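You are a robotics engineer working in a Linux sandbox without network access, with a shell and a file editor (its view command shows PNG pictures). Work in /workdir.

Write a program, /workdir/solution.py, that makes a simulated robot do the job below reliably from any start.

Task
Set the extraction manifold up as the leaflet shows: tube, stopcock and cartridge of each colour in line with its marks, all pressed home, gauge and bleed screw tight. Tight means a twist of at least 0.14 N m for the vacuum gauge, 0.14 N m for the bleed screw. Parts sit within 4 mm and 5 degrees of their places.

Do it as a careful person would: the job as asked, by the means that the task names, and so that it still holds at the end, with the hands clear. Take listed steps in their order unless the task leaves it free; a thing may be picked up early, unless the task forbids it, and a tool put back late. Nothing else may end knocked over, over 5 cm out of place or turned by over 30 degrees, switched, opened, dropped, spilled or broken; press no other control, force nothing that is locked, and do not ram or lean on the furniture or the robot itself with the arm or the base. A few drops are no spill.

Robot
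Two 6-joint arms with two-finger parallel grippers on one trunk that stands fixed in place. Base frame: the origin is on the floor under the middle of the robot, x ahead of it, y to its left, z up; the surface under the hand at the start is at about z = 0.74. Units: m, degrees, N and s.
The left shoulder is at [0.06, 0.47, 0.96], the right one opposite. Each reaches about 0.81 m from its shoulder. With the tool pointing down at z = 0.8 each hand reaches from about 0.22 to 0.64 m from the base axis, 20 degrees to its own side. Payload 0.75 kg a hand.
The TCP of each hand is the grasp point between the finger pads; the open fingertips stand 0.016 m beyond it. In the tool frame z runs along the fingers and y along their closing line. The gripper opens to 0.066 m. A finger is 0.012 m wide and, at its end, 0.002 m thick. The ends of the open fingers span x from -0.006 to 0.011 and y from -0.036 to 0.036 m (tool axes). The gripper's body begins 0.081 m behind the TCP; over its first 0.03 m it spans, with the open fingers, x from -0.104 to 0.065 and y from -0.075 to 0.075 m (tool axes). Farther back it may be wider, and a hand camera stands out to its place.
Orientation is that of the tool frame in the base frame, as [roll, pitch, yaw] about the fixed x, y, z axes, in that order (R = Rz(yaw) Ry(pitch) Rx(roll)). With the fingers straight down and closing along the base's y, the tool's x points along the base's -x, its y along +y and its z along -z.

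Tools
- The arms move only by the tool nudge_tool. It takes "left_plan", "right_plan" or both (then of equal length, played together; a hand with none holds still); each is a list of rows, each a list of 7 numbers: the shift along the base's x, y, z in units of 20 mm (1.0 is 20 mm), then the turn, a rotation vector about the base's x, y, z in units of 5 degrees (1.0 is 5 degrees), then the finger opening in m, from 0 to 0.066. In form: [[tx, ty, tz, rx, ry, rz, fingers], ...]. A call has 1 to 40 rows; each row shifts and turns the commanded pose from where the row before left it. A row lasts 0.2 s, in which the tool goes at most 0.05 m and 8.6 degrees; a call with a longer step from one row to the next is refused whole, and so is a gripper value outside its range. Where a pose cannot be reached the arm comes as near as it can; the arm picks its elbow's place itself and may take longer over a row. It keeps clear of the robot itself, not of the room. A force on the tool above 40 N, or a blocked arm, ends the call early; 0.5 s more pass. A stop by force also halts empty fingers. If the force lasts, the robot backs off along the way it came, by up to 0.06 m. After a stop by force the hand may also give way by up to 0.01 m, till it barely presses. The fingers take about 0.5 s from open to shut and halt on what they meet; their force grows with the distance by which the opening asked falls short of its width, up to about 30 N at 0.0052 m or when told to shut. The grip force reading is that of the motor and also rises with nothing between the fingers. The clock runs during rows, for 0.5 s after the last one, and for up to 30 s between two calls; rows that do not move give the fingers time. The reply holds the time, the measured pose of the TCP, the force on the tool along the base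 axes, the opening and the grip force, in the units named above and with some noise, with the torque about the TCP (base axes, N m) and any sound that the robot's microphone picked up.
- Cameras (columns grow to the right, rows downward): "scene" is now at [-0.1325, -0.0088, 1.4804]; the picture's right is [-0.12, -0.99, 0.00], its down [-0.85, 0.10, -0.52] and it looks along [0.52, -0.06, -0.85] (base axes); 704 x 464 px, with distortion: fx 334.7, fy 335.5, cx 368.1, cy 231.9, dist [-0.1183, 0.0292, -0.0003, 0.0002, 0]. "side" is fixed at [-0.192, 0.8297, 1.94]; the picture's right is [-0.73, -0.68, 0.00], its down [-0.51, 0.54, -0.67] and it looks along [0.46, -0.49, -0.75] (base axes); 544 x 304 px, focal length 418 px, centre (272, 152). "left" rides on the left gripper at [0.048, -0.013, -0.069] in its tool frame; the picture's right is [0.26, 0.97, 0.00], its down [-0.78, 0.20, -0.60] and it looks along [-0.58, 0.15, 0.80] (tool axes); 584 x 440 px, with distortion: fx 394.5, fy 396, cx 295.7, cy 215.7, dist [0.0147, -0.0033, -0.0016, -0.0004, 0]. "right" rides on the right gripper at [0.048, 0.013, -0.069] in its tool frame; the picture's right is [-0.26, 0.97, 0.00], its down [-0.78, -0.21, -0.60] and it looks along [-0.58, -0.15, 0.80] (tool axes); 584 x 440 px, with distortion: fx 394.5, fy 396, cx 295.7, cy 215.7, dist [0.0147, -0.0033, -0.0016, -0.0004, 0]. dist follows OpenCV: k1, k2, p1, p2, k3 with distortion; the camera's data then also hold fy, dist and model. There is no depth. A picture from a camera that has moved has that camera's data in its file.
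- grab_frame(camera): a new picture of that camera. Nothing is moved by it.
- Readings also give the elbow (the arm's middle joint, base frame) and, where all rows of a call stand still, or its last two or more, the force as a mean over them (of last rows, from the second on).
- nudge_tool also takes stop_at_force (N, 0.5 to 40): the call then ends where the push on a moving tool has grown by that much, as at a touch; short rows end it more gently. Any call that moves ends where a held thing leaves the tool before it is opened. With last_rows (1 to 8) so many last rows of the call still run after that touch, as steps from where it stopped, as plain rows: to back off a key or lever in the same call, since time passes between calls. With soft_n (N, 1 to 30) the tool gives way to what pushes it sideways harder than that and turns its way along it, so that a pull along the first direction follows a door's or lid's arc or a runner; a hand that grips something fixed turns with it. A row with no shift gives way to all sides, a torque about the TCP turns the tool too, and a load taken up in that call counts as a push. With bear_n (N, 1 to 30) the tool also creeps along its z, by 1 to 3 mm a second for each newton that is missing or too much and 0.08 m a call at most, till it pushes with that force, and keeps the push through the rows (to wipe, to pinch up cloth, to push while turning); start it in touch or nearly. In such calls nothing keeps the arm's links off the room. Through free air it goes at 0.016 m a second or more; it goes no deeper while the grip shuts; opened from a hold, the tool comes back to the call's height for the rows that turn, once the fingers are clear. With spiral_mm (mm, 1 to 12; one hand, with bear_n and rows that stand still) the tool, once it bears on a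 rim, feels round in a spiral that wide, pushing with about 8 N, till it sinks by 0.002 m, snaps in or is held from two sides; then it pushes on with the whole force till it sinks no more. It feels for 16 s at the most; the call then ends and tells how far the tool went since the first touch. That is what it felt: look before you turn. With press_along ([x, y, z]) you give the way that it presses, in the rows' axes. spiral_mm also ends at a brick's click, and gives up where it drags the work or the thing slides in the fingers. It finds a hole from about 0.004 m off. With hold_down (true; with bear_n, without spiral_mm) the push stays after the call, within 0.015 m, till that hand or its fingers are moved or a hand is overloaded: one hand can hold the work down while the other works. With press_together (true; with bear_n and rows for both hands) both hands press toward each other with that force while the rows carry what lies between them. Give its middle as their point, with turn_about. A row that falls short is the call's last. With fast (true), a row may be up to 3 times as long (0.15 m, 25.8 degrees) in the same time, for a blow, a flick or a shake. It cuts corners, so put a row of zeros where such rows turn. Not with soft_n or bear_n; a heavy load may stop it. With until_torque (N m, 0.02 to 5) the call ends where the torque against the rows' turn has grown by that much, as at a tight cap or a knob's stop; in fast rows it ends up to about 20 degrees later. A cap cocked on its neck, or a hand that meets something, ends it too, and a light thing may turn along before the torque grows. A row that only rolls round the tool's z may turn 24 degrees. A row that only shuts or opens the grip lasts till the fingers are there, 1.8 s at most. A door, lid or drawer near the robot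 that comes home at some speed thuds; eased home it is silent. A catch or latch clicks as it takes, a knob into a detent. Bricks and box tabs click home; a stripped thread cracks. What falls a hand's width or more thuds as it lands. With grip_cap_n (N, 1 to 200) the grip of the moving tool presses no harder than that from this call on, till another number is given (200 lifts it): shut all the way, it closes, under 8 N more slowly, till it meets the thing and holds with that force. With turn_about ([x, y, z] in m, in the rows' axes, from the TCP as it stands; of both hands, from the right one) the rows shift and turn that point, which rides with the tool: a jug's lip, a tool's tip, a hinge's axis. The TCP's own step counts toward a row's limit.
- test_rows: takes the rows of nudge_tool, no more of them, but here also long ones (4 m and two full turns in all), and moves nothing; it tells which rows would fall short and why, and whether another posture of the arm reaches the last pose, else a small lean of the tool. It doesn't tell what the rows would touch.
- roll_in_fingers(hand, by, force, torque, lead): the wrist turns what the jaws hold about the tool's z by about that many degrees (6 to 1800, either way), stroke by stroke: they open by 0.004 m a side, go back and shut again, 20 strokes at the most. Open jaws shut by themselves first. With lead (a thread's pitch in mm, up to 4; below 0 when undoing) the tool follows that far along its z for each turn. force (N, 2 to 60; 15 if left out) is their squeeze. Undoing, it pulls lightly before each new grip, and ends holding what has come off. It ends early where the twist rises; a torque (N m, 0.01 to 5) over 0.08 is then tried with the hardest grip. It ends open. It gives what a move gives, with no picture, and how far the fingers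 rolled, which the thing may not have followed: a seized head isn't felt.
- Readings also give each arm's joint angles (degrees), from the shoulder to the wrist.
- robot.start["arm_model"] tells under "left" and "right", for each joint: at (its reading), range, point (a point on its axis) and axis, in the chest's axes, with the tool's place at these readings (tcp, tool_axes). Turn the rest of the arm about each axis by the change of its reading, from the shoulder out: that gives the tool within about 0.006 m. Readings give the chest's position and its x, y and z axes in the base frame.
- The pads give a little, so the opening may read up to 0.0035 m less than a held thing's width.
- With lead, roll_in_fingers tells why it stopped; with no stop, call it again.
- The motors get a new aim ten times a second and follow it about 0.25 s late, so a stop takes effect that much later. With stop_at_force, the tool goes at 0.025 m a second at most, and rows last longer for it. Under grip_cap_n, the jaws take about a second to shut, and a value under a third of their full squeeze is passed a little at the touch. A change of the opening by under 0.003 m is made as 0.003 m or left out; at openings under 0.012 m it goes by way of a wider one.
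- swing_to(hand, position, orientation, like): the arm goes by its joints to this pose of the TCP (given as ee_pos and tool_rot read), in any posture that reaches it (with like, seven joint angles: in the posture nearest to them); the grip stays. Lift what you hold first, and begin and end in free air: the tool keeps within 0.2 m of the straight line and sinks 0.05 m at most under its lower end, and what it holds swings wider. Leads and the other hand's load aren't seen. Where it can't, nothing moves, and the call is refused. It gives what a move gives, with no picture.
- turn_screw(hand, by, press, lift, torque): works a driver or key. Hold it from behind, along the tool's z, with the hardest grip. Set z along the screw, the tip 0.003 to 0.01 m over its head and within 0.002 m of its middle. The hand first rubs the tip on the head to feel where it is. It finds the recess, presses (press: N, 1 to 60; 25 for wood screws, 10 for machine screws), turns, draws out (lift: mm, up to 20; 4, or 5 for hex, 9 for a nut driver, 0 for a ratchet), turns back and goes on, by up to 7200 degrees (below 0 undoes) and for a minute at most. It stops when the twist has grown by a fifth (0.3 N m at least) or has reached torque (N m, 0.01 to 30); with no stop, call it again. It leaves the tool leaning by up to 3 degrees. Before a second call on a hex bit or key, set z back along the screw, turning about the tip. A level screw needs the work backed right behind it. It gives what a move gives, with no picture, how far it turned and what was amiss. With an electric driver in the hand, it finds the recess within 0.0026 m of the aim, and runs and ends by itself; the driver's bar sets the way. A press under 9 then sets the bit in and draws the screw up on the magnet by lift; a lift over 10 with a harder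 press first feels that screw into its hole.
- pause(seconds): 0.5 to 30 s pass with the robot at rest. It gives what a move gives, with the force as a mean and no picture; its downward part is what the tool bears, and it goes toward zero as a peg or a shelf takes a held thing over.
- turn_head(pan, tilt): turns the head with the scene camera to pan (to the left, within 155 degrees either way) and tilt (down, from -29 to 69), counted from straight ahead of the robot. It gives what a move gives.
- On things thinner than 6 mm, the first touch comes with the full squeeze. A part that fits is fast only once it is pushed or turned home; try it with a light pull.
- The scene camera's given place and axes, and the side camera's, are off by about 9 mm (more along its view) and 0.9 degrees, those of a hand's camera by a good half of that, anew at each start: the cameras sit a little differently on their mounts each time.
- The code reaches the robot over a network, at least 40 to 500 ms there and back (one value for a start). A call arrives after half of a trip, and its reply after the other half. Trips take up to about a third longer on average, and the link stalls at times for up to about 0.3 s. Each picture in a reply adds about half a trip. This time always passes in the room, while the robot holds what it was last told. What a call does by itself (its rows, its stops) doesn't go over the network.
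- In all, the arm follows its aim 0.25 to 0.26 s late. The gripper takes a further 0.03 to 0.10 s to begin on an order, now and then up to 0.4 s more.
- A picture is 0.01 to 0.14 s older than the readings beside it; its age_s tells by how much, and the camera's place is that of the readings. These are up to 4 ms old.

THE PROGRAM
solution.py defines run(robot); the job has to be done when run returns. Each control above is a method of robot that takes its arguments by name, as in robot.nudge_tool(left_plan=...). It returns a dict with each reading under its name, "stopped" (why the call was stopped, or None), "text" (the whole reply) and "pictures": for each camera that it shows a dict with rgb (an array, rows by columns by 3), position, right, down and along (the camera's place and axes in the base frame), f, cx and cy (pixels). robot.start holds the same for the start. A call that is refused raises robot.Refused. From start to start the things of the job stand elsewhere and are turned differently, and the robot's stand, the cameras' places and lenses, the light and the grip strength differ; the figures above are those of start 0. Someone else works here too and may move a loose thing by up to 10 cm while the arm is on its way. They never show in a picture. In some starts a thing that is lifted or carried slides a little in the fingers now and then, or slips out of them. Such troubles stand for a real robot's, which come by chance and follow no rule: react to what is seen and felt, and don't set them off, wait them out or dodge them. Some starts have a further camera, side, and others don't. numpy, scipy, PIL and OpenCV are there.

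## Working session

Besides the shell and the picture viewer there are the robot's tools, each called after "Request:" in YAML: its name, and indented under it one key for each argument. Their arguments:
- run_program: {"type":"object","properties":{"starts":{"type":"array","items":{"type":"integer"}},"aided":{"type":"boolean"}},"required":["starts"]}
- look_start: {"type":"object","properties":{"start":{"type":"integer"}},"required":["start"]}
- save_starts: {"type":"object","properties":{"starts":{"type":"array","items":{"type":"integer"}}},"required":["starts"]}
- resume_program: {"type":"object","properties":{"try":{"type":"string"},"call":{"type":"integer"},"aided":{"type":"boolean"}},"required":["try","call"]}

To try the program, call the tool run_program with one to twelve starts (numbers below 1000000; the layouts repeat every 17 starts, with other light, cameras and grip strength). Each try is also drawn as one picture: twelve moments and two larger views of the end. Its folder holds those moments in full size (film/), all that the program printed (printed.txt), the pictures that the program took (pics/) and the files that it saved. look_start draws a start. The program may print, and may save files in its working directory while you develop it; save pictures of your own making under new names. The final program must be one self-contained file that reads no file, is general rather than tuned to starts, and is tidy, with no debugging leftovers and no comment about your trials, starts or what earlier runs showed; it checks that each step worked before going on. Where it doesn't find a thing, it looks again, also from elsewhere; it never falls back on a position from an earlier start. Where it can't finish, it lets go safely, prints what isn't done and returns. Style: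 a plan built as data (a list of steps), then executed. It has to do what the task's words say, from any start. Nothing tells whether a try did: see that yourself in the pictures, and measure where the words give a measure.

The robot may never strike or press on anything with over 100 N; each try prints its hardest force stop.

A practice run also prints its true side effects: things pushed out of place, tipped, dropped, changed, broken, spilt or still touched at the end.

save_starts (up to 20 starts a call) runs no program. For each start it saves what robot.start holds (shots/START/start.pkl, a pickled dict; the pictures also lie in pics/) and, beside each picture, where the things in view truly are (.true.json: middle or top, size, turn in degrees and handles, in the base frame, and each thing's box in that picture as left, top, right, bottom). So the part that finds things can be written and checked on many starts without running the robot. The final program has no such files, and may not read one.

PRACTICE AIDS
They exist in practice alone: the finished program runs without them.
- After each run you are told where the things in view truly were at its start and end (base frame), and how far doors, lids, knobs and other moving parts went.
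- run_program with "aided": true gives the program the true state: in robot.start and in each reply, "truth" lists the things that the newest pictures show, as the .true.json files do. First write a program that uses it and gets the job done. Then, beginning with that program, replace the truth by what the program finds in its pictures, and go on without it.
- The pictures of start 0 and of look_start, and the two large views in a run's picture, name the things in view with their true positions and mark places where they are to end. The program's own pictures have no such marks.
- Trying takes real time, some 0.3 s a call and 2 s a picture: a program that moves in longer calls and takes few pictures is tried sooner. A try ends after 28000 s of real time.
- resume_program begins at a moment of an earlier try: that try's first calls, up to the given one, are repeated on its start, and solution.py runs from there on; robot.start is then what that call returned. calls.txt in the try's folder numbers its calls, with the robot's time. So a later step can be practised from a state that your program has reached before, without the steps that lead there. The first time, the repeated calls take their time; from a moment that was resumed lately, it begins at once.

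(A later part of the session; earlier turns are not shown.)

```bash
cd /workdir/dev; cat p12_strays.py; cat t72.py
```

```text
# ----------------------------------------------------------------------------------------------
# Finding a stray: a thing that has slipped out of the fingers and lies anyhow
# ----------------------------------------------------------------------------------------------

def unlikeness(seen, colours, lights):
    """How unlike (0 to 1) the seen tones are to the colours in the best of the lights."""
    expected = tones(colours[..., None, :] * np.array(lights)[:, None])
    vivid = np.linalg.norm(expected[..., 1:], axis=-1, keepdims=True)
    grain = 0.02 * np.exp(-expected[..., :1])
    slack = np.array([0.2, 0.02, 0.03]) + np.array([0, 1, 1]) * (0.35 * vivid + grain)
    return 1 - np.exp(-(((seen[..., None, :] - expected) / slack) ** 2).sum(-1).min(-1) / 4)


class Surplus:
    """What a hand camera's picture shows that is not on the map."""

    def __init__(self, picture, scene, bench, stride=3):
        self.picture, self.scene = picture, scene
        pixels = np.dstack(np.meshgrid(*[np.arange(1, size, stride) for size in picture.size]))
        self.rays = picture.rays(pixels).reshape(*pixels.shape[:2], 3)
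        self.cells = np.linalg.norm(np.cross(*np.gradient(self.rays, axis=(0, 1))), axis=2)
        self.behind = np.vstack([trace(scene, picture.eye, rays.reshape(-1, 3)).reshape(rays.shape)
                                 for rays in np.array_split(self.rays, 12)])
        self.seen = tones(picture.sample(pixels, cv2.blur(picture.colours, (stride, stride))))
        self.strange = np.min([unlikeness(self.seen, np.roll(self.behind, shift, (0, 1)), (0.65, 0.85, 1.1))
                               for shift in product((-2, 0, 2), repeat=2)], 0)
        mapped = bench.well_inside(self.point(self.rays, BENCH))
        for thing in bench.things:
            mapped |= silhouette(picture, thing, 0)[1::stride, 1::stride]
        hidden = trace(scene[:1], picture.eye, self.rays.reshape(-1, 3))[:, 0].reshape(mapped.shape) < 1
        hidden |= silhouette(picture, bench.leaflet, 9)[1::stride, 1::stride]
        self.mapped, self.shown = mapped, cv2.dilate(hidden.astype(np.uint8), np.ones((5, 5))) == 0

    def point(self, rays, height):
        """Where rays come down to a height."""
        return self.picture.eye + rays * (height - self.picture.eye[2]) / np.minimum(rays[..., 2:], -0.1)

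    def evidence(self, look):
        """For each ray, by how much a material explains the picture better than the map does. Beyond
        the edge of the bench only vivid materials tell."""
        colours = look[3] * np.array(look[:3]) + (1 - look[3]) * self.behind
        gain = self.strange - unlikeness(self.seen, colours, (0.45, 0.7, 1.0, 1.3))
        return self.shown * np.where(self.mapped, gain, (np.ptp(look[:3]) > 0.4) * (gain - 0.3))

    def blobs(self, colour):
        """The ray to each patch of a colour, and the solid angle that it fills; the largest first."""
        looks = ("black", "white") if colour == "black" else (colour,)
        mask = (np.max([self.evidence(LOOKS[look]) for look in looks], 0) > 0.3).astype(np.uint8)
        count, labels = cv2.connectedComponents(cv2.morphologyEx(mask, cv2.MORPH_CLOSE, np.ones((3, 3))))
        blobs = [(unit(self.rays[labels == k].mean(0)), self.cells[labels == k].sum()) for k in range(1, count)]
        return sorted([blob for blob in blobs if 4e-4 < blob[1] < 0.06], key=lambda blob: -blob[1])[:6]

    def rater(self, model, place, radius):
        """A function that rates poses of a model which keep within a radius of a place."""
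        eye = self.picture.eye
        near = np.linalg.norm(np.cross(self.rays, place - eye), axis=2) < radius
        rays, gains = self.rays[near], np.array([self.evidence(look)[near] for look in model.looks])
        size = np.ptp(model.corners, axis=0)[[0, 2]].prod() / np.sum((place - eye) ** 2) / self.cells[near].mean()

        def rate(frame):
            distances = model.hits(apply(inverse(frame), eye), rays @ frame[:3, :3])[0]
            return (gains[distances.argmin(1), np.arange(len(rays))] * np.isfinite(distances.min(1))).sum() / size

        return rate


def patches(views, colour):
    """The places at which two views both show a patch of a colour, the largest first."""
    found, eyes = [], np.array([view.picture.eye for view in views])[..., None]
    for blobs in product(*[view.blobs(colour) for view in views]):
        across = np.array([np.eye(3) - np.outer(ray, ray) for ray, _ in blobs])
        place = np.linalg.solve(across.sum(0), (across @ eyes).sum(0))
        width = min(np.sqrt(angle) * np.linalg.norm(place - eye) for (_, angle), eye in zip(blobs, eyes))
        meet = np.linalg.norm(across[0] @ (place - eyes[0])) < 2.5 * MM + 0.2 * width
        if meet and blobs[0][0] @ blobs[1][0] < 0.97 and -0.01 < place[2, 0] - BENCH < 0.24:
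            found.append((width, place[:, 0]))
    return [place for _, place in sorted(found, key=lambda entry: -entry[0])]


def part_guesses(bench, views, model, mark, place):
    """Rated poses of a part with its mark near a place: in the holes that it may have fallen into, and else
    those that best explain what the views show, while it rests on something."""
    radius = np.linalg.norm(model.corners - mark, axis=1).max()
    raters, random = [view.rater(model, place, radius + 0.02) for view in views], np.random.default_rng(0)
    skin = np.linspace(model.corners[::2], model.corners[1::2], 4).reshape(-1, 3)

    def shown(frame):
        return np.mean([rate(frame) for rate in raters])

    def rated(frame):
        gaps = bench.gaps(apply(frame, skin), 0.02)
        strain = 20 * max(gaps.min() - 2 * MM, 0) + ramp(gaps, -MM, -5 * MM).mean() + 2 * apply(frame, skin.mean(0))[2]
        return shown(frame) - strain + 2 * place[2], frame

    def climbed(best, steps):
        for step in steps:
            shift, swing = random.normal(0, step, (2, 3)) * random.integers(0, 2, (2, 3))
            moved = best[1] @ pose(mark + shift, turn(swing * (1, 1, 3) * 2 / radius)) @ pose(-mark)
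            best = max(best, rated(moved), key=lambda guess: guess[0])
        return best

    guesses = [rated(pose(place + random.normal(0, (2 * MM, 2 * MM, 6 * MM)), rotation) @ pose(-mark))
               for rotation in Rotation.random(1500, random).as_matrix()]
    for count, steps in ((12, np.geomspace(5 * MM, 2 * MM, 50)), (4, np.geomspace(3 * MM, 0.7 * MM, 120))):
        seeds = []
        for guess in sorted(guesses, key=lambda guess: -guess[0]):
            if len(seeds) < count and all(lean_of(inverse(seed[1]) @ guess[1]) > 25 for seed in seeds):
                seeds.append(guess)
        guesses = [climbed(seed, steps) for seed in seeds]
    for thing, seat in bench.holes():
        if np.linalg.norm((apply(thing.frame @ seat, mark) - place) * (1, 1, 0.4)) < 10 * MM:
            frame = max((thing.frame @ seat @ planar(0, 0, yaw) for yaw in range(0, 360, 15)), key=shown)
            guesses.append((shown(frame) + 0.2, frame))
    return guesses


def row_guesses(marks):
    """Poses of the carrier or the lid that put its row of marks, each paired with a place, at those places."""
    pairs = [(far[0] - near[0], near, here, there) for (near, here), (far, there) in product(marks, repeat=2)
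             if far[0] > near[0] and abs(np.linalg.norm(there - here) - far[0] + near[0]) < 4 * MM]
    if pairs:
        _, mark, here, there = max(pairs, key=lambda pair: pair[0])
        x, y, z = unit(there - here)
        for roll in np.radians(np.arange(-105, 106, 15)):
            yield 0.0, pose(here, spin(2, np.arctan2(y, x)) @ spin(1, -np.arcsin(z)) @ spin(0, roll)) @ pose(-mark)


def make_out(bench, views):
    """The pose of the stray that two views agree on, if there is one."""
    model = bench.stray.model
    marks = [(np.array(probe[:3]) * MM, place) for probe in bench.stray.own_probes if probe[3] not in ("white", "dark")
             for place in patches(views, probe[3])[:2]]
    guesses = (guess for mark in marks for guess in part_guesses(bench, views, model, *mark))
    best, found = 0.8 if bench.stray.holds else 0.55, None
    for rating, frame in guesses if bench.stray.holds else row_guesses(marks):
        for slack, searches in ((4, (14, 6)), (4, (6, 4)), (2, (4,))):
            fits = [Fit(view.picture, model, view.scene, frame, [slack] * 3 + [1.5 * slack] * 3, model.corners.mean(0), searches)
                    for view in views]
            frame = fits[0].moved(np.linalg.solve(sum(fit.information for fit in fits),
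                                                  sum(fit.information @ fit.change for fit in fits)))
        score = np.mean([fit.support for fit in fits]) + rating
        log('GUESS %.2f' % rating, np.round([fit.support for fit in fits], 2), fmt(frame), 'lean %.0f low %.1f' % (lean_of(frame), (lowest(model, frame) - BENCH) * 1e3))  #D
        if score > best and lowest(model, frame) > BENCH - 8 * MM:
            best, found = score, frame
    return found


# How high (mm) a stray part may be taken, and by how much the tool may lean from the upright.
STRAY_HEIGHTS = {"tube": (63, 48, 25), "cartridge": (58, 46, 25), "stopcock": (31,), "gauge": (26,), "bleed screw": (23,)}
STRAY_LEANS = (-45, -38, -28, -15, 0, 15, 28, 38, 46, 52)
# By how much (mm) the pads may stay short of a part that lies flat, and what that costs.
SHORT = ((0, 0.0), (4, 0.1), (7, 0.4))
Pick = namedtuple("Pick", "cost hand heading tilt grip")


def picks_for(hand, stray):
    """For each tilt in the part's own axes, the best way for a hand to take a stray part at a pose."""
    ((kind, _),), frame, name = stray.holds, stray.frame, stray.name
    down, best = -frame[2, :3], {}
    for heading in np.degrees(np.arctan2(down[1], down[0])) + np.arange(0, 360, 15):
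        ahead, aside, below = down @ spin(2, np.radians(heading))
        for lean, height, (short, cost) in product(STRAY_LEANS * int(abs(aside) < 0.35), STRAY_HEIGHTS[kind], SHORT):
            tilt = wrap(np.degrees(np.arctan2(ahead, -below)) + lean)
            grip = held_at((0, 0, height), heading, tilt) @ lift(-short * MM)
            cost += 0.1 * (lean / 40) ** 2 + aside ** 2 + (STRAY_HEIGHTS[kind][0] - height) / 60
            cost += 0.3 * sum(abs(grip[2, 2] - tried.grip[2, 2]) + abs(grip[2, 0] - tried.grip[2, 0]) < 0.15 for tried in hand.tried if tried.errand.source.name == name)
            if round(tilt / 5) not in best or cost < best[round(tilt / 5)].cost:
                pick = Pick(cost + hand.cost_at(frame @ grip, kind, least=0), hand, heading, tilt, grip)
                best[round(tilt / 5)] = min(best.get(round(tilt / 5), pick), pick, key=lambda pick: pick.cost)
    return [pick for pick in best.values() if np.isfinite(pick.cost)]


def stowing(bench, pick):
    """The best way to stand the stray part in its rack with a pick."""
    (part,), choices = bench.stray.holds, []
    for rack, slot in bench.slots():
        errand = Errand(part.kind, bench.stray, part, rack, slot)
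        cost, seat = pick.hand.best_seat(errand, pick.grip) if -46 < pick.tilt < 58 else (np.inf, slot)
        cost += pick.cost + 0.3 * ramp(pick.tilt, 0, -45) + 0.2 * ramp(pick.tilt, 30, 58)
        choices.append(Choice(cost, pick.hand, errand, np.eye(4), seat, pick.grip))
    return min(choices, key=lambda choice: choice.cost)


def rests_for(bench, hands):
    """Rated poses in which the stray part could lie on the open bench, so that a hand gets it into its rack."""
    (part,), model, rests = bench.stray.holds, bench.stray.model, []
    height = STRAY_HEIGHTS[part.kind][0]
    picks = [Pick(0, hand, heading, tilt, held_at((0, 0, height), heading, tilt) @ lift(-4 * MM))
             for hand in hands for heading, tilt in ((0, 46), (180, -42))]
    onward = [stowing(bench, pick) for pick in picks]
    for place in product(np.arange(0.26, 0.6, 0.05), np.arange(-0.6, 0.61, 0.06), [BENCH + 0.01]):
        ring = apply(pose(place), list(product((-0.05, 0, 0.05), (-0.05, 0, 0.05), [0.015])))
        if bench.well_inside(ring).all() and bench.gaps(ring, 0.02).min() > 0.015:
            for yaw in range(0, 360, 30):
                rest = planar(*place[:2], yaw, BENCH + model.shapes[:, 2].max()) @ pose(rotation=spin(1, np.pi / 2)) @ lift(-height * MM / 2)
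                rests.append((min(choice.cost + choice.hand.cost_at(rest @ choice.grip, part.kind, least=0)
                                  if np.isfinite(choice.cost) else np.inf for choice in onward), rest))
    return sorted((rest for rest in rests if np.isfinite(rest[0])), key=lambda rest: rest[0])


def rescue(bench, hands):
    """The best next move of the stray part: into its rack, or else to where it lies better."""
    stray, (part,) = bench.stray, bench.stray.holds
    picks = [pick for hand in hands for pick in picks_for(hand, stray)]
    choices = [stowing(bench, pick) for pick in picks]
    if min([choice.cost for choice in choices], default=0) > 1.6:
        rests = rests_for(bench, hands)
        for pick in picks:
            roll = planar(0, 0, 180 * (pick.tilt < 0) - pick.heading)
            reached = ((cost, rest @ roll) for cost, rest in rests if np.isfinite(pick.hand.strain(rest @ roll @ pick.grip)))
            for cost, rest in islice(reached, 12):
                rest = lift(BENCH - lowest(stray.model, rest)) @ rest
                cost += 0.7 + pick.cost + pick.hand.cost_at(rest @ pick.grip, part.kind, least=0)
                choices.append(Choice(cost, pick.hand, Errand(part.kind, stray, part, None, rest), np.eye(4), rest, pick.grip))
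    choices = [choice for choice in choices if np.isfinite(choice.cost)]
    if not choices:
        raise Trouble(f"no hand gets at the {stray.name}")
    return min(choices, key=lambda choice: choice.cost)
# offline rescue planning for random lying poses
from fl import *
rng=np.random.default_rng(int(sys.argv[1]))
for run,ck,kinds in [('036_start34',78,['tube']),('036_start41',266,['gauge','bleed screw','stopcock','cartridge'])]:
    for kind in kinds:
      for rep in range(int(sys.argv[2])):
        c=Run(run).ck(ck); b=c.bench; b.stray=None
        for t in b.things: t._models={}
        es=errands_for(b)[kind]; e=es[rng.integers(len(es))]; A=(e.source.frame@e.start)[:3,3]; B=(e.target.frame@e.seat)[:3,3]
        b.lose(e.source,e.part,A); m=b.stray.model
        lean={'tube':[90],'cartridge':[88,88,180],'stopcock':[90,132],'gauge':[50,90,180],'bleed screw':[70,180]}[kind]; lean=lean[rng.integers(len(lean))]
        while True:
            p=A+(B-A)*rng.random()+rng.normal(0,0.04,3); f=planar(p[0],p[1],rng.uniform(0,360),0)@pose(rotation=spin(1,np.radians(lean)))@planar(0,0,90 if lean==132 else 0); f=lift(BENCH-lowest(m,f))@f
            if b.gaps(apply(f,m.corners)+UP*0.001,0.02).min()>0 and b.well_inside(apply(f,m.corners)).all() and not footprints([b.tank])[tuple(np.rint((p[:2]-MAP_CENTRE+MAP_REACH)/MAP_CELL).astype(int))]: break
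        b.take_in(f); t0=time.time(); print(kind,'lean',lean,'at',f[:2,3],'dir %.0f'%np.degrees(np.arctan2(f[1,2],f[0,2])),end=' ')
        for k in range(3):
            try: ch=rescue(b,c.hands)
            except Trouble as t: print('|',t,end=''); break
            print('| %s %.2f'%(ch.hand.side[0],ch.cost),'lean %.0f tilt %.0f'%(180-lean_of(b.stray.frame@ch.grip),np.sign(-ch.grip[2,0])*(180-lean_of(ch.grip))),'h%.0f'%(apply(ch.grip,PAD)[2]*1e3),'RACK' if ch.errand.target else 'rest %s'%ch.seat[:2,3],end=' ')
            if ch.errand.target: break
            b.take_in(ch.seat)
        print('t%.0f'%(time.time()-t0))
```

```bash
cd /workdir/dev; cat p1_base.py p6_bench.py p7_hand.py
```

```text
"""Sets up a vacuum extraction manifold with a two-armed robot.

The arms are soft and their readings are only roughly true, so every grasp and every insertion
is steered by the hand's own camera: solid models of the parts are fitted to the edges in its
pictures. The scene camera supplies a map of the bench, which is used to plan the grasps and to
slide the tank to where the working arm reaches it.
"""
from collections import namedtuple
from contextlib import contextmanager, suppress
from functools import lru_cache
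from itertools import islice, product

import cv2
import numpy as np
from scipy.optimize import least_squares, linear_sum_assignment
from scipy.sparse import csr_matrix
from scipy.sparse.csgraph import dijkstra
from scipy.spatial import ConvexHull
from scipy.spatial.distance import cdist
from scipy.spatial.transform import Rotation

MM = 0.001
BENCH = 0.74
UP = np.array([0.0, 0.0, 1.0])
COLOURS = ("red", "yellow", "green", "blue", "purple")


class Trouble(Exception):
    """A step could not be done."""


class Hopeless(Exception):
    """A step cannot be done, however often it is tried."""


class Lost(Trouble):
    """A thing is not where the map has it."""

    def __init__(self, thing):
        super().__init__(f"the {thing.name} was not found")
        self.thing = thing


class Moved(Trouble):
    """A thing has turned up in another place, so that the way to it must be planned anew."""


# ----------------------------------------------------------------------------------------------
# Poses: 4 x 4 matrices, metres and degrees
# ----------------------------------------------------------------------------------------------

def turn(vector):
    return cv2.Rodrigues(np.asarray(vector, float))[0]


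def turn_vector(matrix):
    return Rotation.from_matrix(matrix).as_rotvec()


def pose(place=(0, 0, 0), rotation=None):
    result = np.eye(4)
    result[:3, 3] = place
    if rotation is not None:
        result[:3, :3] = rotation
    return result


def planar(x, y, yaw, z=0.0):
    return pose((x, y, z), turn(UP * np.radians(yaw)))


def lift(height):
    return pose(UP * height)


def inverse(frame):
    rotation = frame[:3, :3].T
    return pose(-rotation @ frame[:3, 3], rotation)


def apply(frame, points):
    return np.asarray(points, float) @ frame[:3, :3].T + frame[:3, 3]


def yaw_of(frame):
    return np.degrees(np.arctan2(frame[1, 0], frame[0, 0]))


def lean_of(frame):
    return np.degrees(np.arccos(np.clip(frame[2, 2], -1, 1)))


def wrap(angle):
    return (angle + 180) % 360 - 180


def unit(vectors):
    return vectors / (np.linalg.norm(vectors, axis=-1, keepdims=True) + 1e-12)


def tool_pose(place, heading, tilt=0.0):
    """The tool pointing down, then leant by tilt so that it points toward the heading."""
    leant = turn((0, -np.radians(tilt), 0)) @ np.diag([-1.0, 1.0, -1.0])
    return pose(place, turn(UP * np.radians(heading)) @ leant)


# ----------------------------------------------------------------------------------------------
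# The map of the bench
# ----------------------------------------------------------------------------------------------

MAP_CENTRE, MAP_REACH, MAP_CELL = np.array([0.5, 0.0]), np.array([0.4, 0.75]), 5 * MM


def silhouette(picture, thing, grow):
    """The pixels that a thing may cover."""
    pixels = picture.project(apply(thing.frame, thing.model.corners)).clip(-2000, 2000)
    mask = np.zeros(picture.colours.shape[:2], np.uint8)
    cv2.fillConvexPoly(mask, cv2.convexHull(np.rint(pixels).astype(np.int32)), 1)
    return cv2.dilate(mask, np.ones((2 * grow + 1, 2 * grow + 1))) > 0


class Bench:
    """Where the things stand, and on which cells of the map there is ground for them."""

    def __init__(self, robot):
        self.robot = robot
        self.tank, self.carrier, self.lid, self.leaflet = make_tank(), make_carrier(), make_lid(), make_leaflet()
        self.racks, self.ground = [], None
        self.stray, self.last_seen = None, None

    @property
    def things(self):
        """All that is not in a hand."""
        things = [self.tank, self.carrier, self.lid, *self.racks, self.leaflet]
        return [t for t in things + [self.stray] * bool(self.stray and self.stray.holds) if t.frame is not None]

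    def lose(self, thing, part, place):
        """Takes a thing, or else a part of it, off the map: it lies anyhow, near the place."""
        if part:
            thing.holds.pop(part, None)
            thing = make_stray(part)
        thing.frame, self.stray, self.last_seen = None, thing, place

    def take_in(self, frame):
        """Puts the stray on the map. It stays a stray only if it is a small part that is not in a hole of its own."""
        stray, sunk = self.stray, BENCH - lowest(self.stray.model, frame)
        stray.frame, self.last_seen = lift(sunk * (sunk > -5 * MM)) @ frame, frame[:3, 3]
        if stray.holds:
            for thing, seat in self.holes():
                off = inverse(thing.frame @ seat) @ frame
                if np.linalg.norm(off[:3, 3]) < 8 * MM and lean_of(off) < 10:
                    part, = stray.holds
                    thing.holds[part], self.stray = seat_of(part, seat @ planar(0, 0, yaw_of(off))), None
            return
        self.stray = None
        if lean_of(frame) < 3 and frame[2, 3] < BENCH + 0.012:
            inside = stray is self.carrier and np.linalg.norm((frame - self.tank.frame)[:2, 3]) < 0.02
            stray.frame = planar(*frame[:2, 3], yaw_of(frame), BENCH + inside * STACKING["carrier"])
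            if inside:
                self.tank.frame = planar(*frame[:2, 3], yaw_of(frame), BENCH)
                self.tank.carry(stray)

    def gaps(self, points, most):
        """How far each point is from the bench and from the things on it, up to some distance."""
        gaps = np.minimum(points[:, 2] - BENCH, most)
        for thing in self.things:
            local, corners = apply(inverse(thing.frame), points), thing.bulk.corners
            near = ((local > corners.min(0) - most) & (local < corners.max(0) + most)).all(1)
            if near.any():
                gaps[near] = np.minimum(gaps[near], thing.bulk.gap(local[near]))
        return gaps

    def slots(self):
        """The free places for the stray part in its rack."""
        part, = self.stray.holds
        kind = "screw" if part in (GAUGE, BLEED) else part.kind
        rack = next(rack for rack in self.racks if rack.name.startswith(kind))
        seats = make_rack(kind).holds
        return [(rack, seat_at(*seat)) for other, seat in seats.items()
                if all(abs(held[0] - seat[0]) > 1 for held in rack.holds.values()) and (kind != "screw" or other == part)]

    def holes(self):
        """The places in which the stray part is as good as put away."""
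        part, = self.stray.holds
        return self.slots() + [(self.carrier, seat_for(part))] * (part.kind == "tube")

    def well_inside(self, places):
        """Whether places are on the bench and some way from its edge."""
        cells = np.rint((places[..., :2] - MAP_CENTRE + MAP_REACH) / MAP_CELL).astype(int).clip(0, np.array(self.ground.shape) - 1)
        return cv2.erode(self.ground, np.ones((5, 5)), borderValue=0)[cells[..., 0], cells[..., 1]] > 0

    def picture(self):
        return Picture(self.robot.grab_frame(camera="scene")["pictures"]["scene"])

    def survey(self):
        """Finds all things in the scene camera's picture; returns those that it doesn't find."""
        picture, self.racks = self.picture(), [make_rack(kind) for kind in RACKS]
        kinds = kinds_in(picture)
        bare, missing = kinds["bench"].copy(), []
        for group in ([self.lid], [self.tank], [self.carrier], list(self.racks), [self.leaflet]):
            while group:
                (score, frame), thing = max(((self._search(picture, kinds, t), t) for t in group), key=lambda f: f[0][0])
                group.remove(thing)
                thing.frame = frame
                if score < 0.3:
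                    missing.append(thing)
                elif thing is not self.leaflet:
                    bare[silhouette(picture, thing, 3)] = 1
                    for image in kinds.values():
                        image[silhouette(picture, thing, 0)] = 0
        xs, ys = [np.arange(c - r, c + r, MAP_CELL) for c, r in zip(MAP_CENTRE, MAP_REACH)]
        pixels = picture.project(np.stack(np.meshgrid(xs, ys, [BENCH], indexing="ij"), -1)[:, :, 0])
        ground = ((picture.sample(pixels, bare) > 0.5) & picture.shows(pixels)).astype(np.uint8)
        self.ground = cv2.erode(cv2.medianBlur(ground, 3), np.ones((5, 5)))
        return missing

    def locate(self, thing):
        """Looks round the place of a thing with the scene camera, and follows it on the map if it has moved."""
        picture = self.picture()
        kinds = kinds_in(picture)
        for other in self.things:
            if other not in thing.stack + [self.leaflet, self.tank]:
                for image in kinds.values():
                    image[silhouette(picture, other, 0)] = 0
        score, frame = search_bench(picture, kinds, thing.probes, thing.frame[:2, 3], (0.14, 0.14),
                                    yaw_of(thing.frame) + np.arange(-40, 41, 2), 3 * MM, 1, thing.frame[2, 3])[0]
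        log('LOCATE', thing.name, score, fmt(frame))  #D
        if score > 0.3 and np.linalg.norm(apply(frame, thing.outline()) - apply(thing.frame, thing.outline()), axis=1).max() > 0.025:
            thing.move_to(frame)

    def _search(self, picture, kinds, thing):
        if thing is self.leaflet:
            return search_bench(picture, kinds, thing.probes, (0.8, 0), (0.2, 0.4), np.arange(-120, -59, 3), 6 * MM, 1)[0]
        yaws = np.arange(0, 360, 4) if thing in (self.lid, self.carrier) else np.arange(-180, 0, 4)
        score, frame = search_bench(picture, kinds, thing.probes, (0.48, 0), (0.3, 0.58), yaws, 4 * MM, 1)[0]
        return search_bench(picture, kinds, thing.probes, frame[:2, 3], (0.01, 0.01),
                            yaw_of(frame) + np.arange(-5, 6), 1.5 * MM, 1)[0]
# ----------------------------------------------------------------------------------------------
# The hands: arms that see
# ----------------------------------------------------------------------------------------------

STRETCH, MOVED = 0.975, 15 * MM
PAD = np.array([2, 0, 6]) * MM
# Slack of a fit (mm, degrees) and its searches (pixels): before the arm's errors are known, at the first
# look after a long way, and at a look soon after another.
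ROUGH_LOOK = {"slack": (12, 12, 6, 2, 2, 4), "searches": (48, 16, 6, 4)}
FIRST_LOOK = {"slack": (8, 8, 2, 0.5, 0.5, 3), "searches": (32, 10, 6, 4)}
NEXT_LOOK = {"slack": (1.5, 1.5, 1.2, 0.3, 0.3, 0.5), "searches": (14, 6, 4)}
Load = namedtuple("Load", "model grip taken")


@lru_cache
def hand_points(opening):
    """Points all over the fingers and the front of the gripper, in the tool's axes."""
    points = []
    for z in np.arange(16, -61, -5.0):
        half, thick = min(5 + 0.28 * (16 - z), 17.6) + 10 * (z < -32), min(1.7 + 0.436 * (16 - z), 26)
        middle = max(3.5 - 0.078 * (16 - z), 0)
        points += [(middle + x, side * (opening / MM / 2 + y), z)
                   for side in (1, -1) for x in (-half, 0, half) for y in (0.1 * (16 - z), thick)]
    rail = [(x, z) for x in (-22, 0, 22) for z in (-75, -100)]
    camera = (35, -78), (48, -70), (61, -71), (68, -87)
    housing = (-40, -87), (-60, -92), (-80, -95), (-105, -97), (-120, -120)
    for profile, half in ((rail, 77), (camera, 32), (housing, 28), (((-42, -145), (42, -145)), 42)):
        points += [(x, y, z) for x, z in profile for y in np.linspace(-half, half, half // 6)]
    return np.array(points) * MM


def stretch_cost(stretch):
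    return sum(weight * np.maximum(excess, 0) ** 2
               for weight, excess in ((30, stretch - 0.9), (300, stretch - 0.945), (10, 0.42 - stretch)))


def sound(fit):
    """Whether a fit is borne out all round, or else mostly, with the thing just where it was expected."""
    if fit.support > 0.6 and np.linalg.norm(fit.change[:3]) < (6 if fit.support > 0.75 else 2) * MM:
        return fit.weakest > 0.1 and fit.doubt < 3 * MM
    return fit.support > 0.45 and fit.weakest > 0.25 and fit.doubt < 2.5 * MM


class Hand(Arm):
    """An arm with a camera, which keeps the map up to date."""

    def __init__(self, robot, side, bench):
        super().__init__(robot, side)
        self.bench = bench
        self.load = None
        self.mount, self.bench_colour, self.mount_support = None, None, 0.0
        self.calibrate(robot.start["pictures"][side])

    def calibrate(self, data):
        """Learns from a picture of the open fingers how the camera really sits on the hand."""
        picture = Picture(data)
        picture.frame = inverse(self.tool) @ picture.frame
        fit = Fit(picture, fingers(WIDEST), [], np.eye(4), (8, 8, 8, 0.7, 0.7, 0.7), searches=(64, 24, 8, 4))
        if fit.support >= self.mount_support:
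            self.mount, self.bench_colour = inverse(fit.frame) @ picture.frame, picture.bench
            self.mount_support = fit.support

    def stretch(self, targets):
        return self.linkage.stretch(np.asarray(targets))

    def distance(self, frame):
        return np.linalg.norm(frame[:3, 3] - self.linkage.shoulder)

    def bearing(self, place):
        """The heading from the shoulder to a place."""
        x, y = place[:2] - self.linkage.shoulder[:2]
        return np.degrees(np.arctan2(y, x))

    # Seeing

    def grab(self):
        reply = self.robot.grab_frame(camera=self.side)
        self.listen(reply)
        return reply["pictures"][self.side]

    def picture(self):
        return Picture(self.grab(), self.tool @ self.mount, self.bench_colour)

    def scene(self, without):
        """What the camera may see besides one model."""
        scene = [(fingers(self.width), self.tool)]
        scene += [(t.model, t.frame) for t in self.bench.things if np.linalg.norm((t.frame - self.tool)[:3, 3]) < 0.55]
        if self.load:
            scene.append((self.load.model, self.tool @ self.load.grip))
        return [(model, frame) for model, frame in scene if model is not without]

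    def find(self, picture, thing, focus=(0, 0, 0), manner=FIRST_LOOK, others=()):
        """The fit of a thing at its place on the map or else some way from it, if there is a sound one."""
        others = self.scene(thing.model) + list(others)
        fit = Fit(picture, thing.model, others, thing.frame, pivot=focus, **manner)
        if not sound(fit):
            guesses = search_bench(picture, kinds_in(picture), thing.probes, thing.frame[:2, 3], (0.12, 0.12),
                                   yaw_of(thing.frame) + np.arange(-30, 31, 3), 3 * MM, base=thing.frame[2, 3])
            fits = [Fit(picture, thing.model, others, guess, pivot=focus, **dict(manner, searches=FIRST_LOOK["searches"]))
                    for _, guess in guesses]
            fit = max(fits, key=lambda f: sound(f) * f.support)
        return fit if sound(fit) else None

    def settle(self, thing, seen, focus=(0, 0, 0)):
        """Moves a thing on the map to where it is seen, and tells how far that is. Its height is known,
        and corrects the hand's."""
        was, now, swing = apply(thing.frame, focus), apply(seen, focus), yaw_of(seen @ inverse(thing.frame))
        self.correct(self.offsets, self.shift + UP * (was - now)[2])
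        thing.move_to(planar(*now[:2], swing, was[2]) @ pose(-was) @ thing.frame)
        return np.linalg.norm((now - was)[:2]) + 0.1 * abs(np.radians(swing))

    def glance(self, thing, focus):
        """Follows the load in the hand, and a thing if it shows well where the map has it. Returns the fit."""
        picture = self.picture()
        if self.load:
            self.regard_load(picture)
        fit = Fit(picture, thing.model, self.scene(thing.model), thing.frame, pivot=focus, **NEXT_LOOK)
        if sound(fit):
            self.settle(thing, fit.frame, focus)
            picture.frame = self.tool @ self.mount
        return fit

    def look(self, thing, focus=(0, 0, 0), first=False):
        """Places the thing anew on the map, and the load in the hand, from one picture."""
        if first:
            picture = self.picture()
            if self.load:
                self.regard_load(picture)
        else:
            fit = self.glance(thing, focus)
            if sound(fit) or fit.matches.count < 100:
                return
            picture = fit.matches.picture
        fit = self.find(picture, thing, focus)
        if not fit:
            raise Lost(thing)
        if self.settle(thing, fit.frame, focus) > MOVED:
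            raise Moved(f"the {thing.name} has moved")

    def regard_load(self, picture):
        """Sees how the load sits now; it can slide and turn in the plane of the pads, and roll between them."""
        model, grip, taken = self.load
        pads, axes = apply(inverse(taken), PAD), planar(0, 0, heading_of(inverse(taken)))[:3, :3]
        fits = []
        for slack, searches in (((2, 1.2, 2, 1.2, 3, 6), (16, 6, 4)), ((5, 1.2, 8, 1.2, 10, 10), (56, 16, 6, 4))):
            fits.append(Fit(picture, model, self.scene(model), self.tool @ taken, slack, pads, searches, axes))
            if fits[-1].weakest > 0.4:
                break
        fit = fits[-1] if fits[-1].support > fits[0].support + 0.1 else fits[0]
        if fit.support > 0.35:
            was = grip  #D
            grip = inverse(self.tool) @ fit.frame
            if np.linalg.norm((apply(grip, pads) - apply(was, pads))) > 2.5 * MM or lean_of(inverse(was) @ grip) > 3.5: log('SLIDE', _who(), fmt(inverse(was @ pose(pads)) @ grip @ pose(pads)), 's%.2f' % fit.support)  #D
            self.load = Load(model, grip, taken if fit is fits[0] else grip)
        return fit

    def view(self, place, heading, tilt, distance):
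        """A pose from which the place shows just beyond the gap between the fingertips."""
        ray = unit(np.array([20, 0, 16]) * MM - self.mount[:3, 3])
        return self.within_reach(tool_pose(place, heading, tilt) @ pose(-self.mount[:3, 3] - distance * ray))

    # Moving

    def within_reach(self, target):
        """The target, drawn toward the shoulder as far as need be."""
        while self.stretch(target) > STRETCH:
            target = pose(unit((self.linkage.shoulder - target[:3, 3]) * (1, 1, 0)) * 5 * MM) @ target
        return target

    def strain(self, target):
        """What it costs the arm to be at the target; infinite if it cannot."""
        joints, stretch = self.linkage.joints(target), self.stretch(target)
        low, high = self.linkage.limits.T
        spare = min(*(joints - low), *(high - joints), joints[4] - np.radians(2))
        if stretch > STRETCH + 0.01 or spare < np.radians(8) or self.linkage.radius(target) < 0.08:
            return np.inf
        return stretch_cost(stretch) + 0.03 * joints[5] ** 2 + 0.3 * ramp(np.degrees(joints[4]), 28, 10) ** 2

    def clearance(self, tools, points):
        """How near the points, given in the tool's axes, come to the bench or to a thing on it, up to 45 mm."""
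        return self.bench.gaps(np.vstack([apply(tool, points) for tool in tools]), 45 * MM).min()

    @property
    def points(self):
        """Points all over the hand and its load."""
        carried = [apply(self.load.grip, self.load.model.edges(UP)[0][::4])] if self.load else []
        return np.vstack([hand_points(self.opening), *carried])

    def vantage(self, hover, place):
        """The camera looks forward past the fingertips, so it sees a place below from some way back.
        Returns such a pose, and one over the hover pose that it can go straight on to."""
        points, backward = self.points, apply(planar(0, 0, heading_of(hover)), (-1, 0, 0))
        for height in np.arange(0, 0.09, 0.01):
            over = lift(height) @ hover
            for back in np.arange(0.01, 0.13, 0.01):
                view = pose(back * backward) @ over
                x, _, z = apply(inverse(view), place) - self.mount[:3, 3]
                if -x > 0.42 * z:
                    break
            if self.clearance(self.linkage.between(over, view, 10 * MM), points) > 8 * MM:
                break
        return self.within_reach(view), self.within_reach(over)

    def travel(self, target, within=4 * MM):
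        """Goes to the target, rising as far as it takes to pass over everything on the way."""
        start, points = self.tool, self.points
        lowest = max(start[2, 3], target[2, 3])
        for height in np.arange(lowest, max(BENCH + 0.4, lowest + MM), 0.015):
            first, last = [lift(height - end[2, 3]) @ end for end in (start, target)]
            route = [self.within_reach(p) for p in [first] + self.linkage.between(first, last, 20 * MM)]
            if self.clearance(route, points) > 18 * MM:
                break
        self.go(*route, target, within=within, step=40 * MM)

    @property
    def parking(self):
        x, y, _ = self.linkage.shoulder
        return tool_pose((x + 0.24, y, BENCH + 0.29), 0)

    @property
    def parked(self):
        return self.miss(self.parking) < 30 * MM

    def park(self):
        if not self.parked:
            self.travel(self.parking, within=25 * MM)
```

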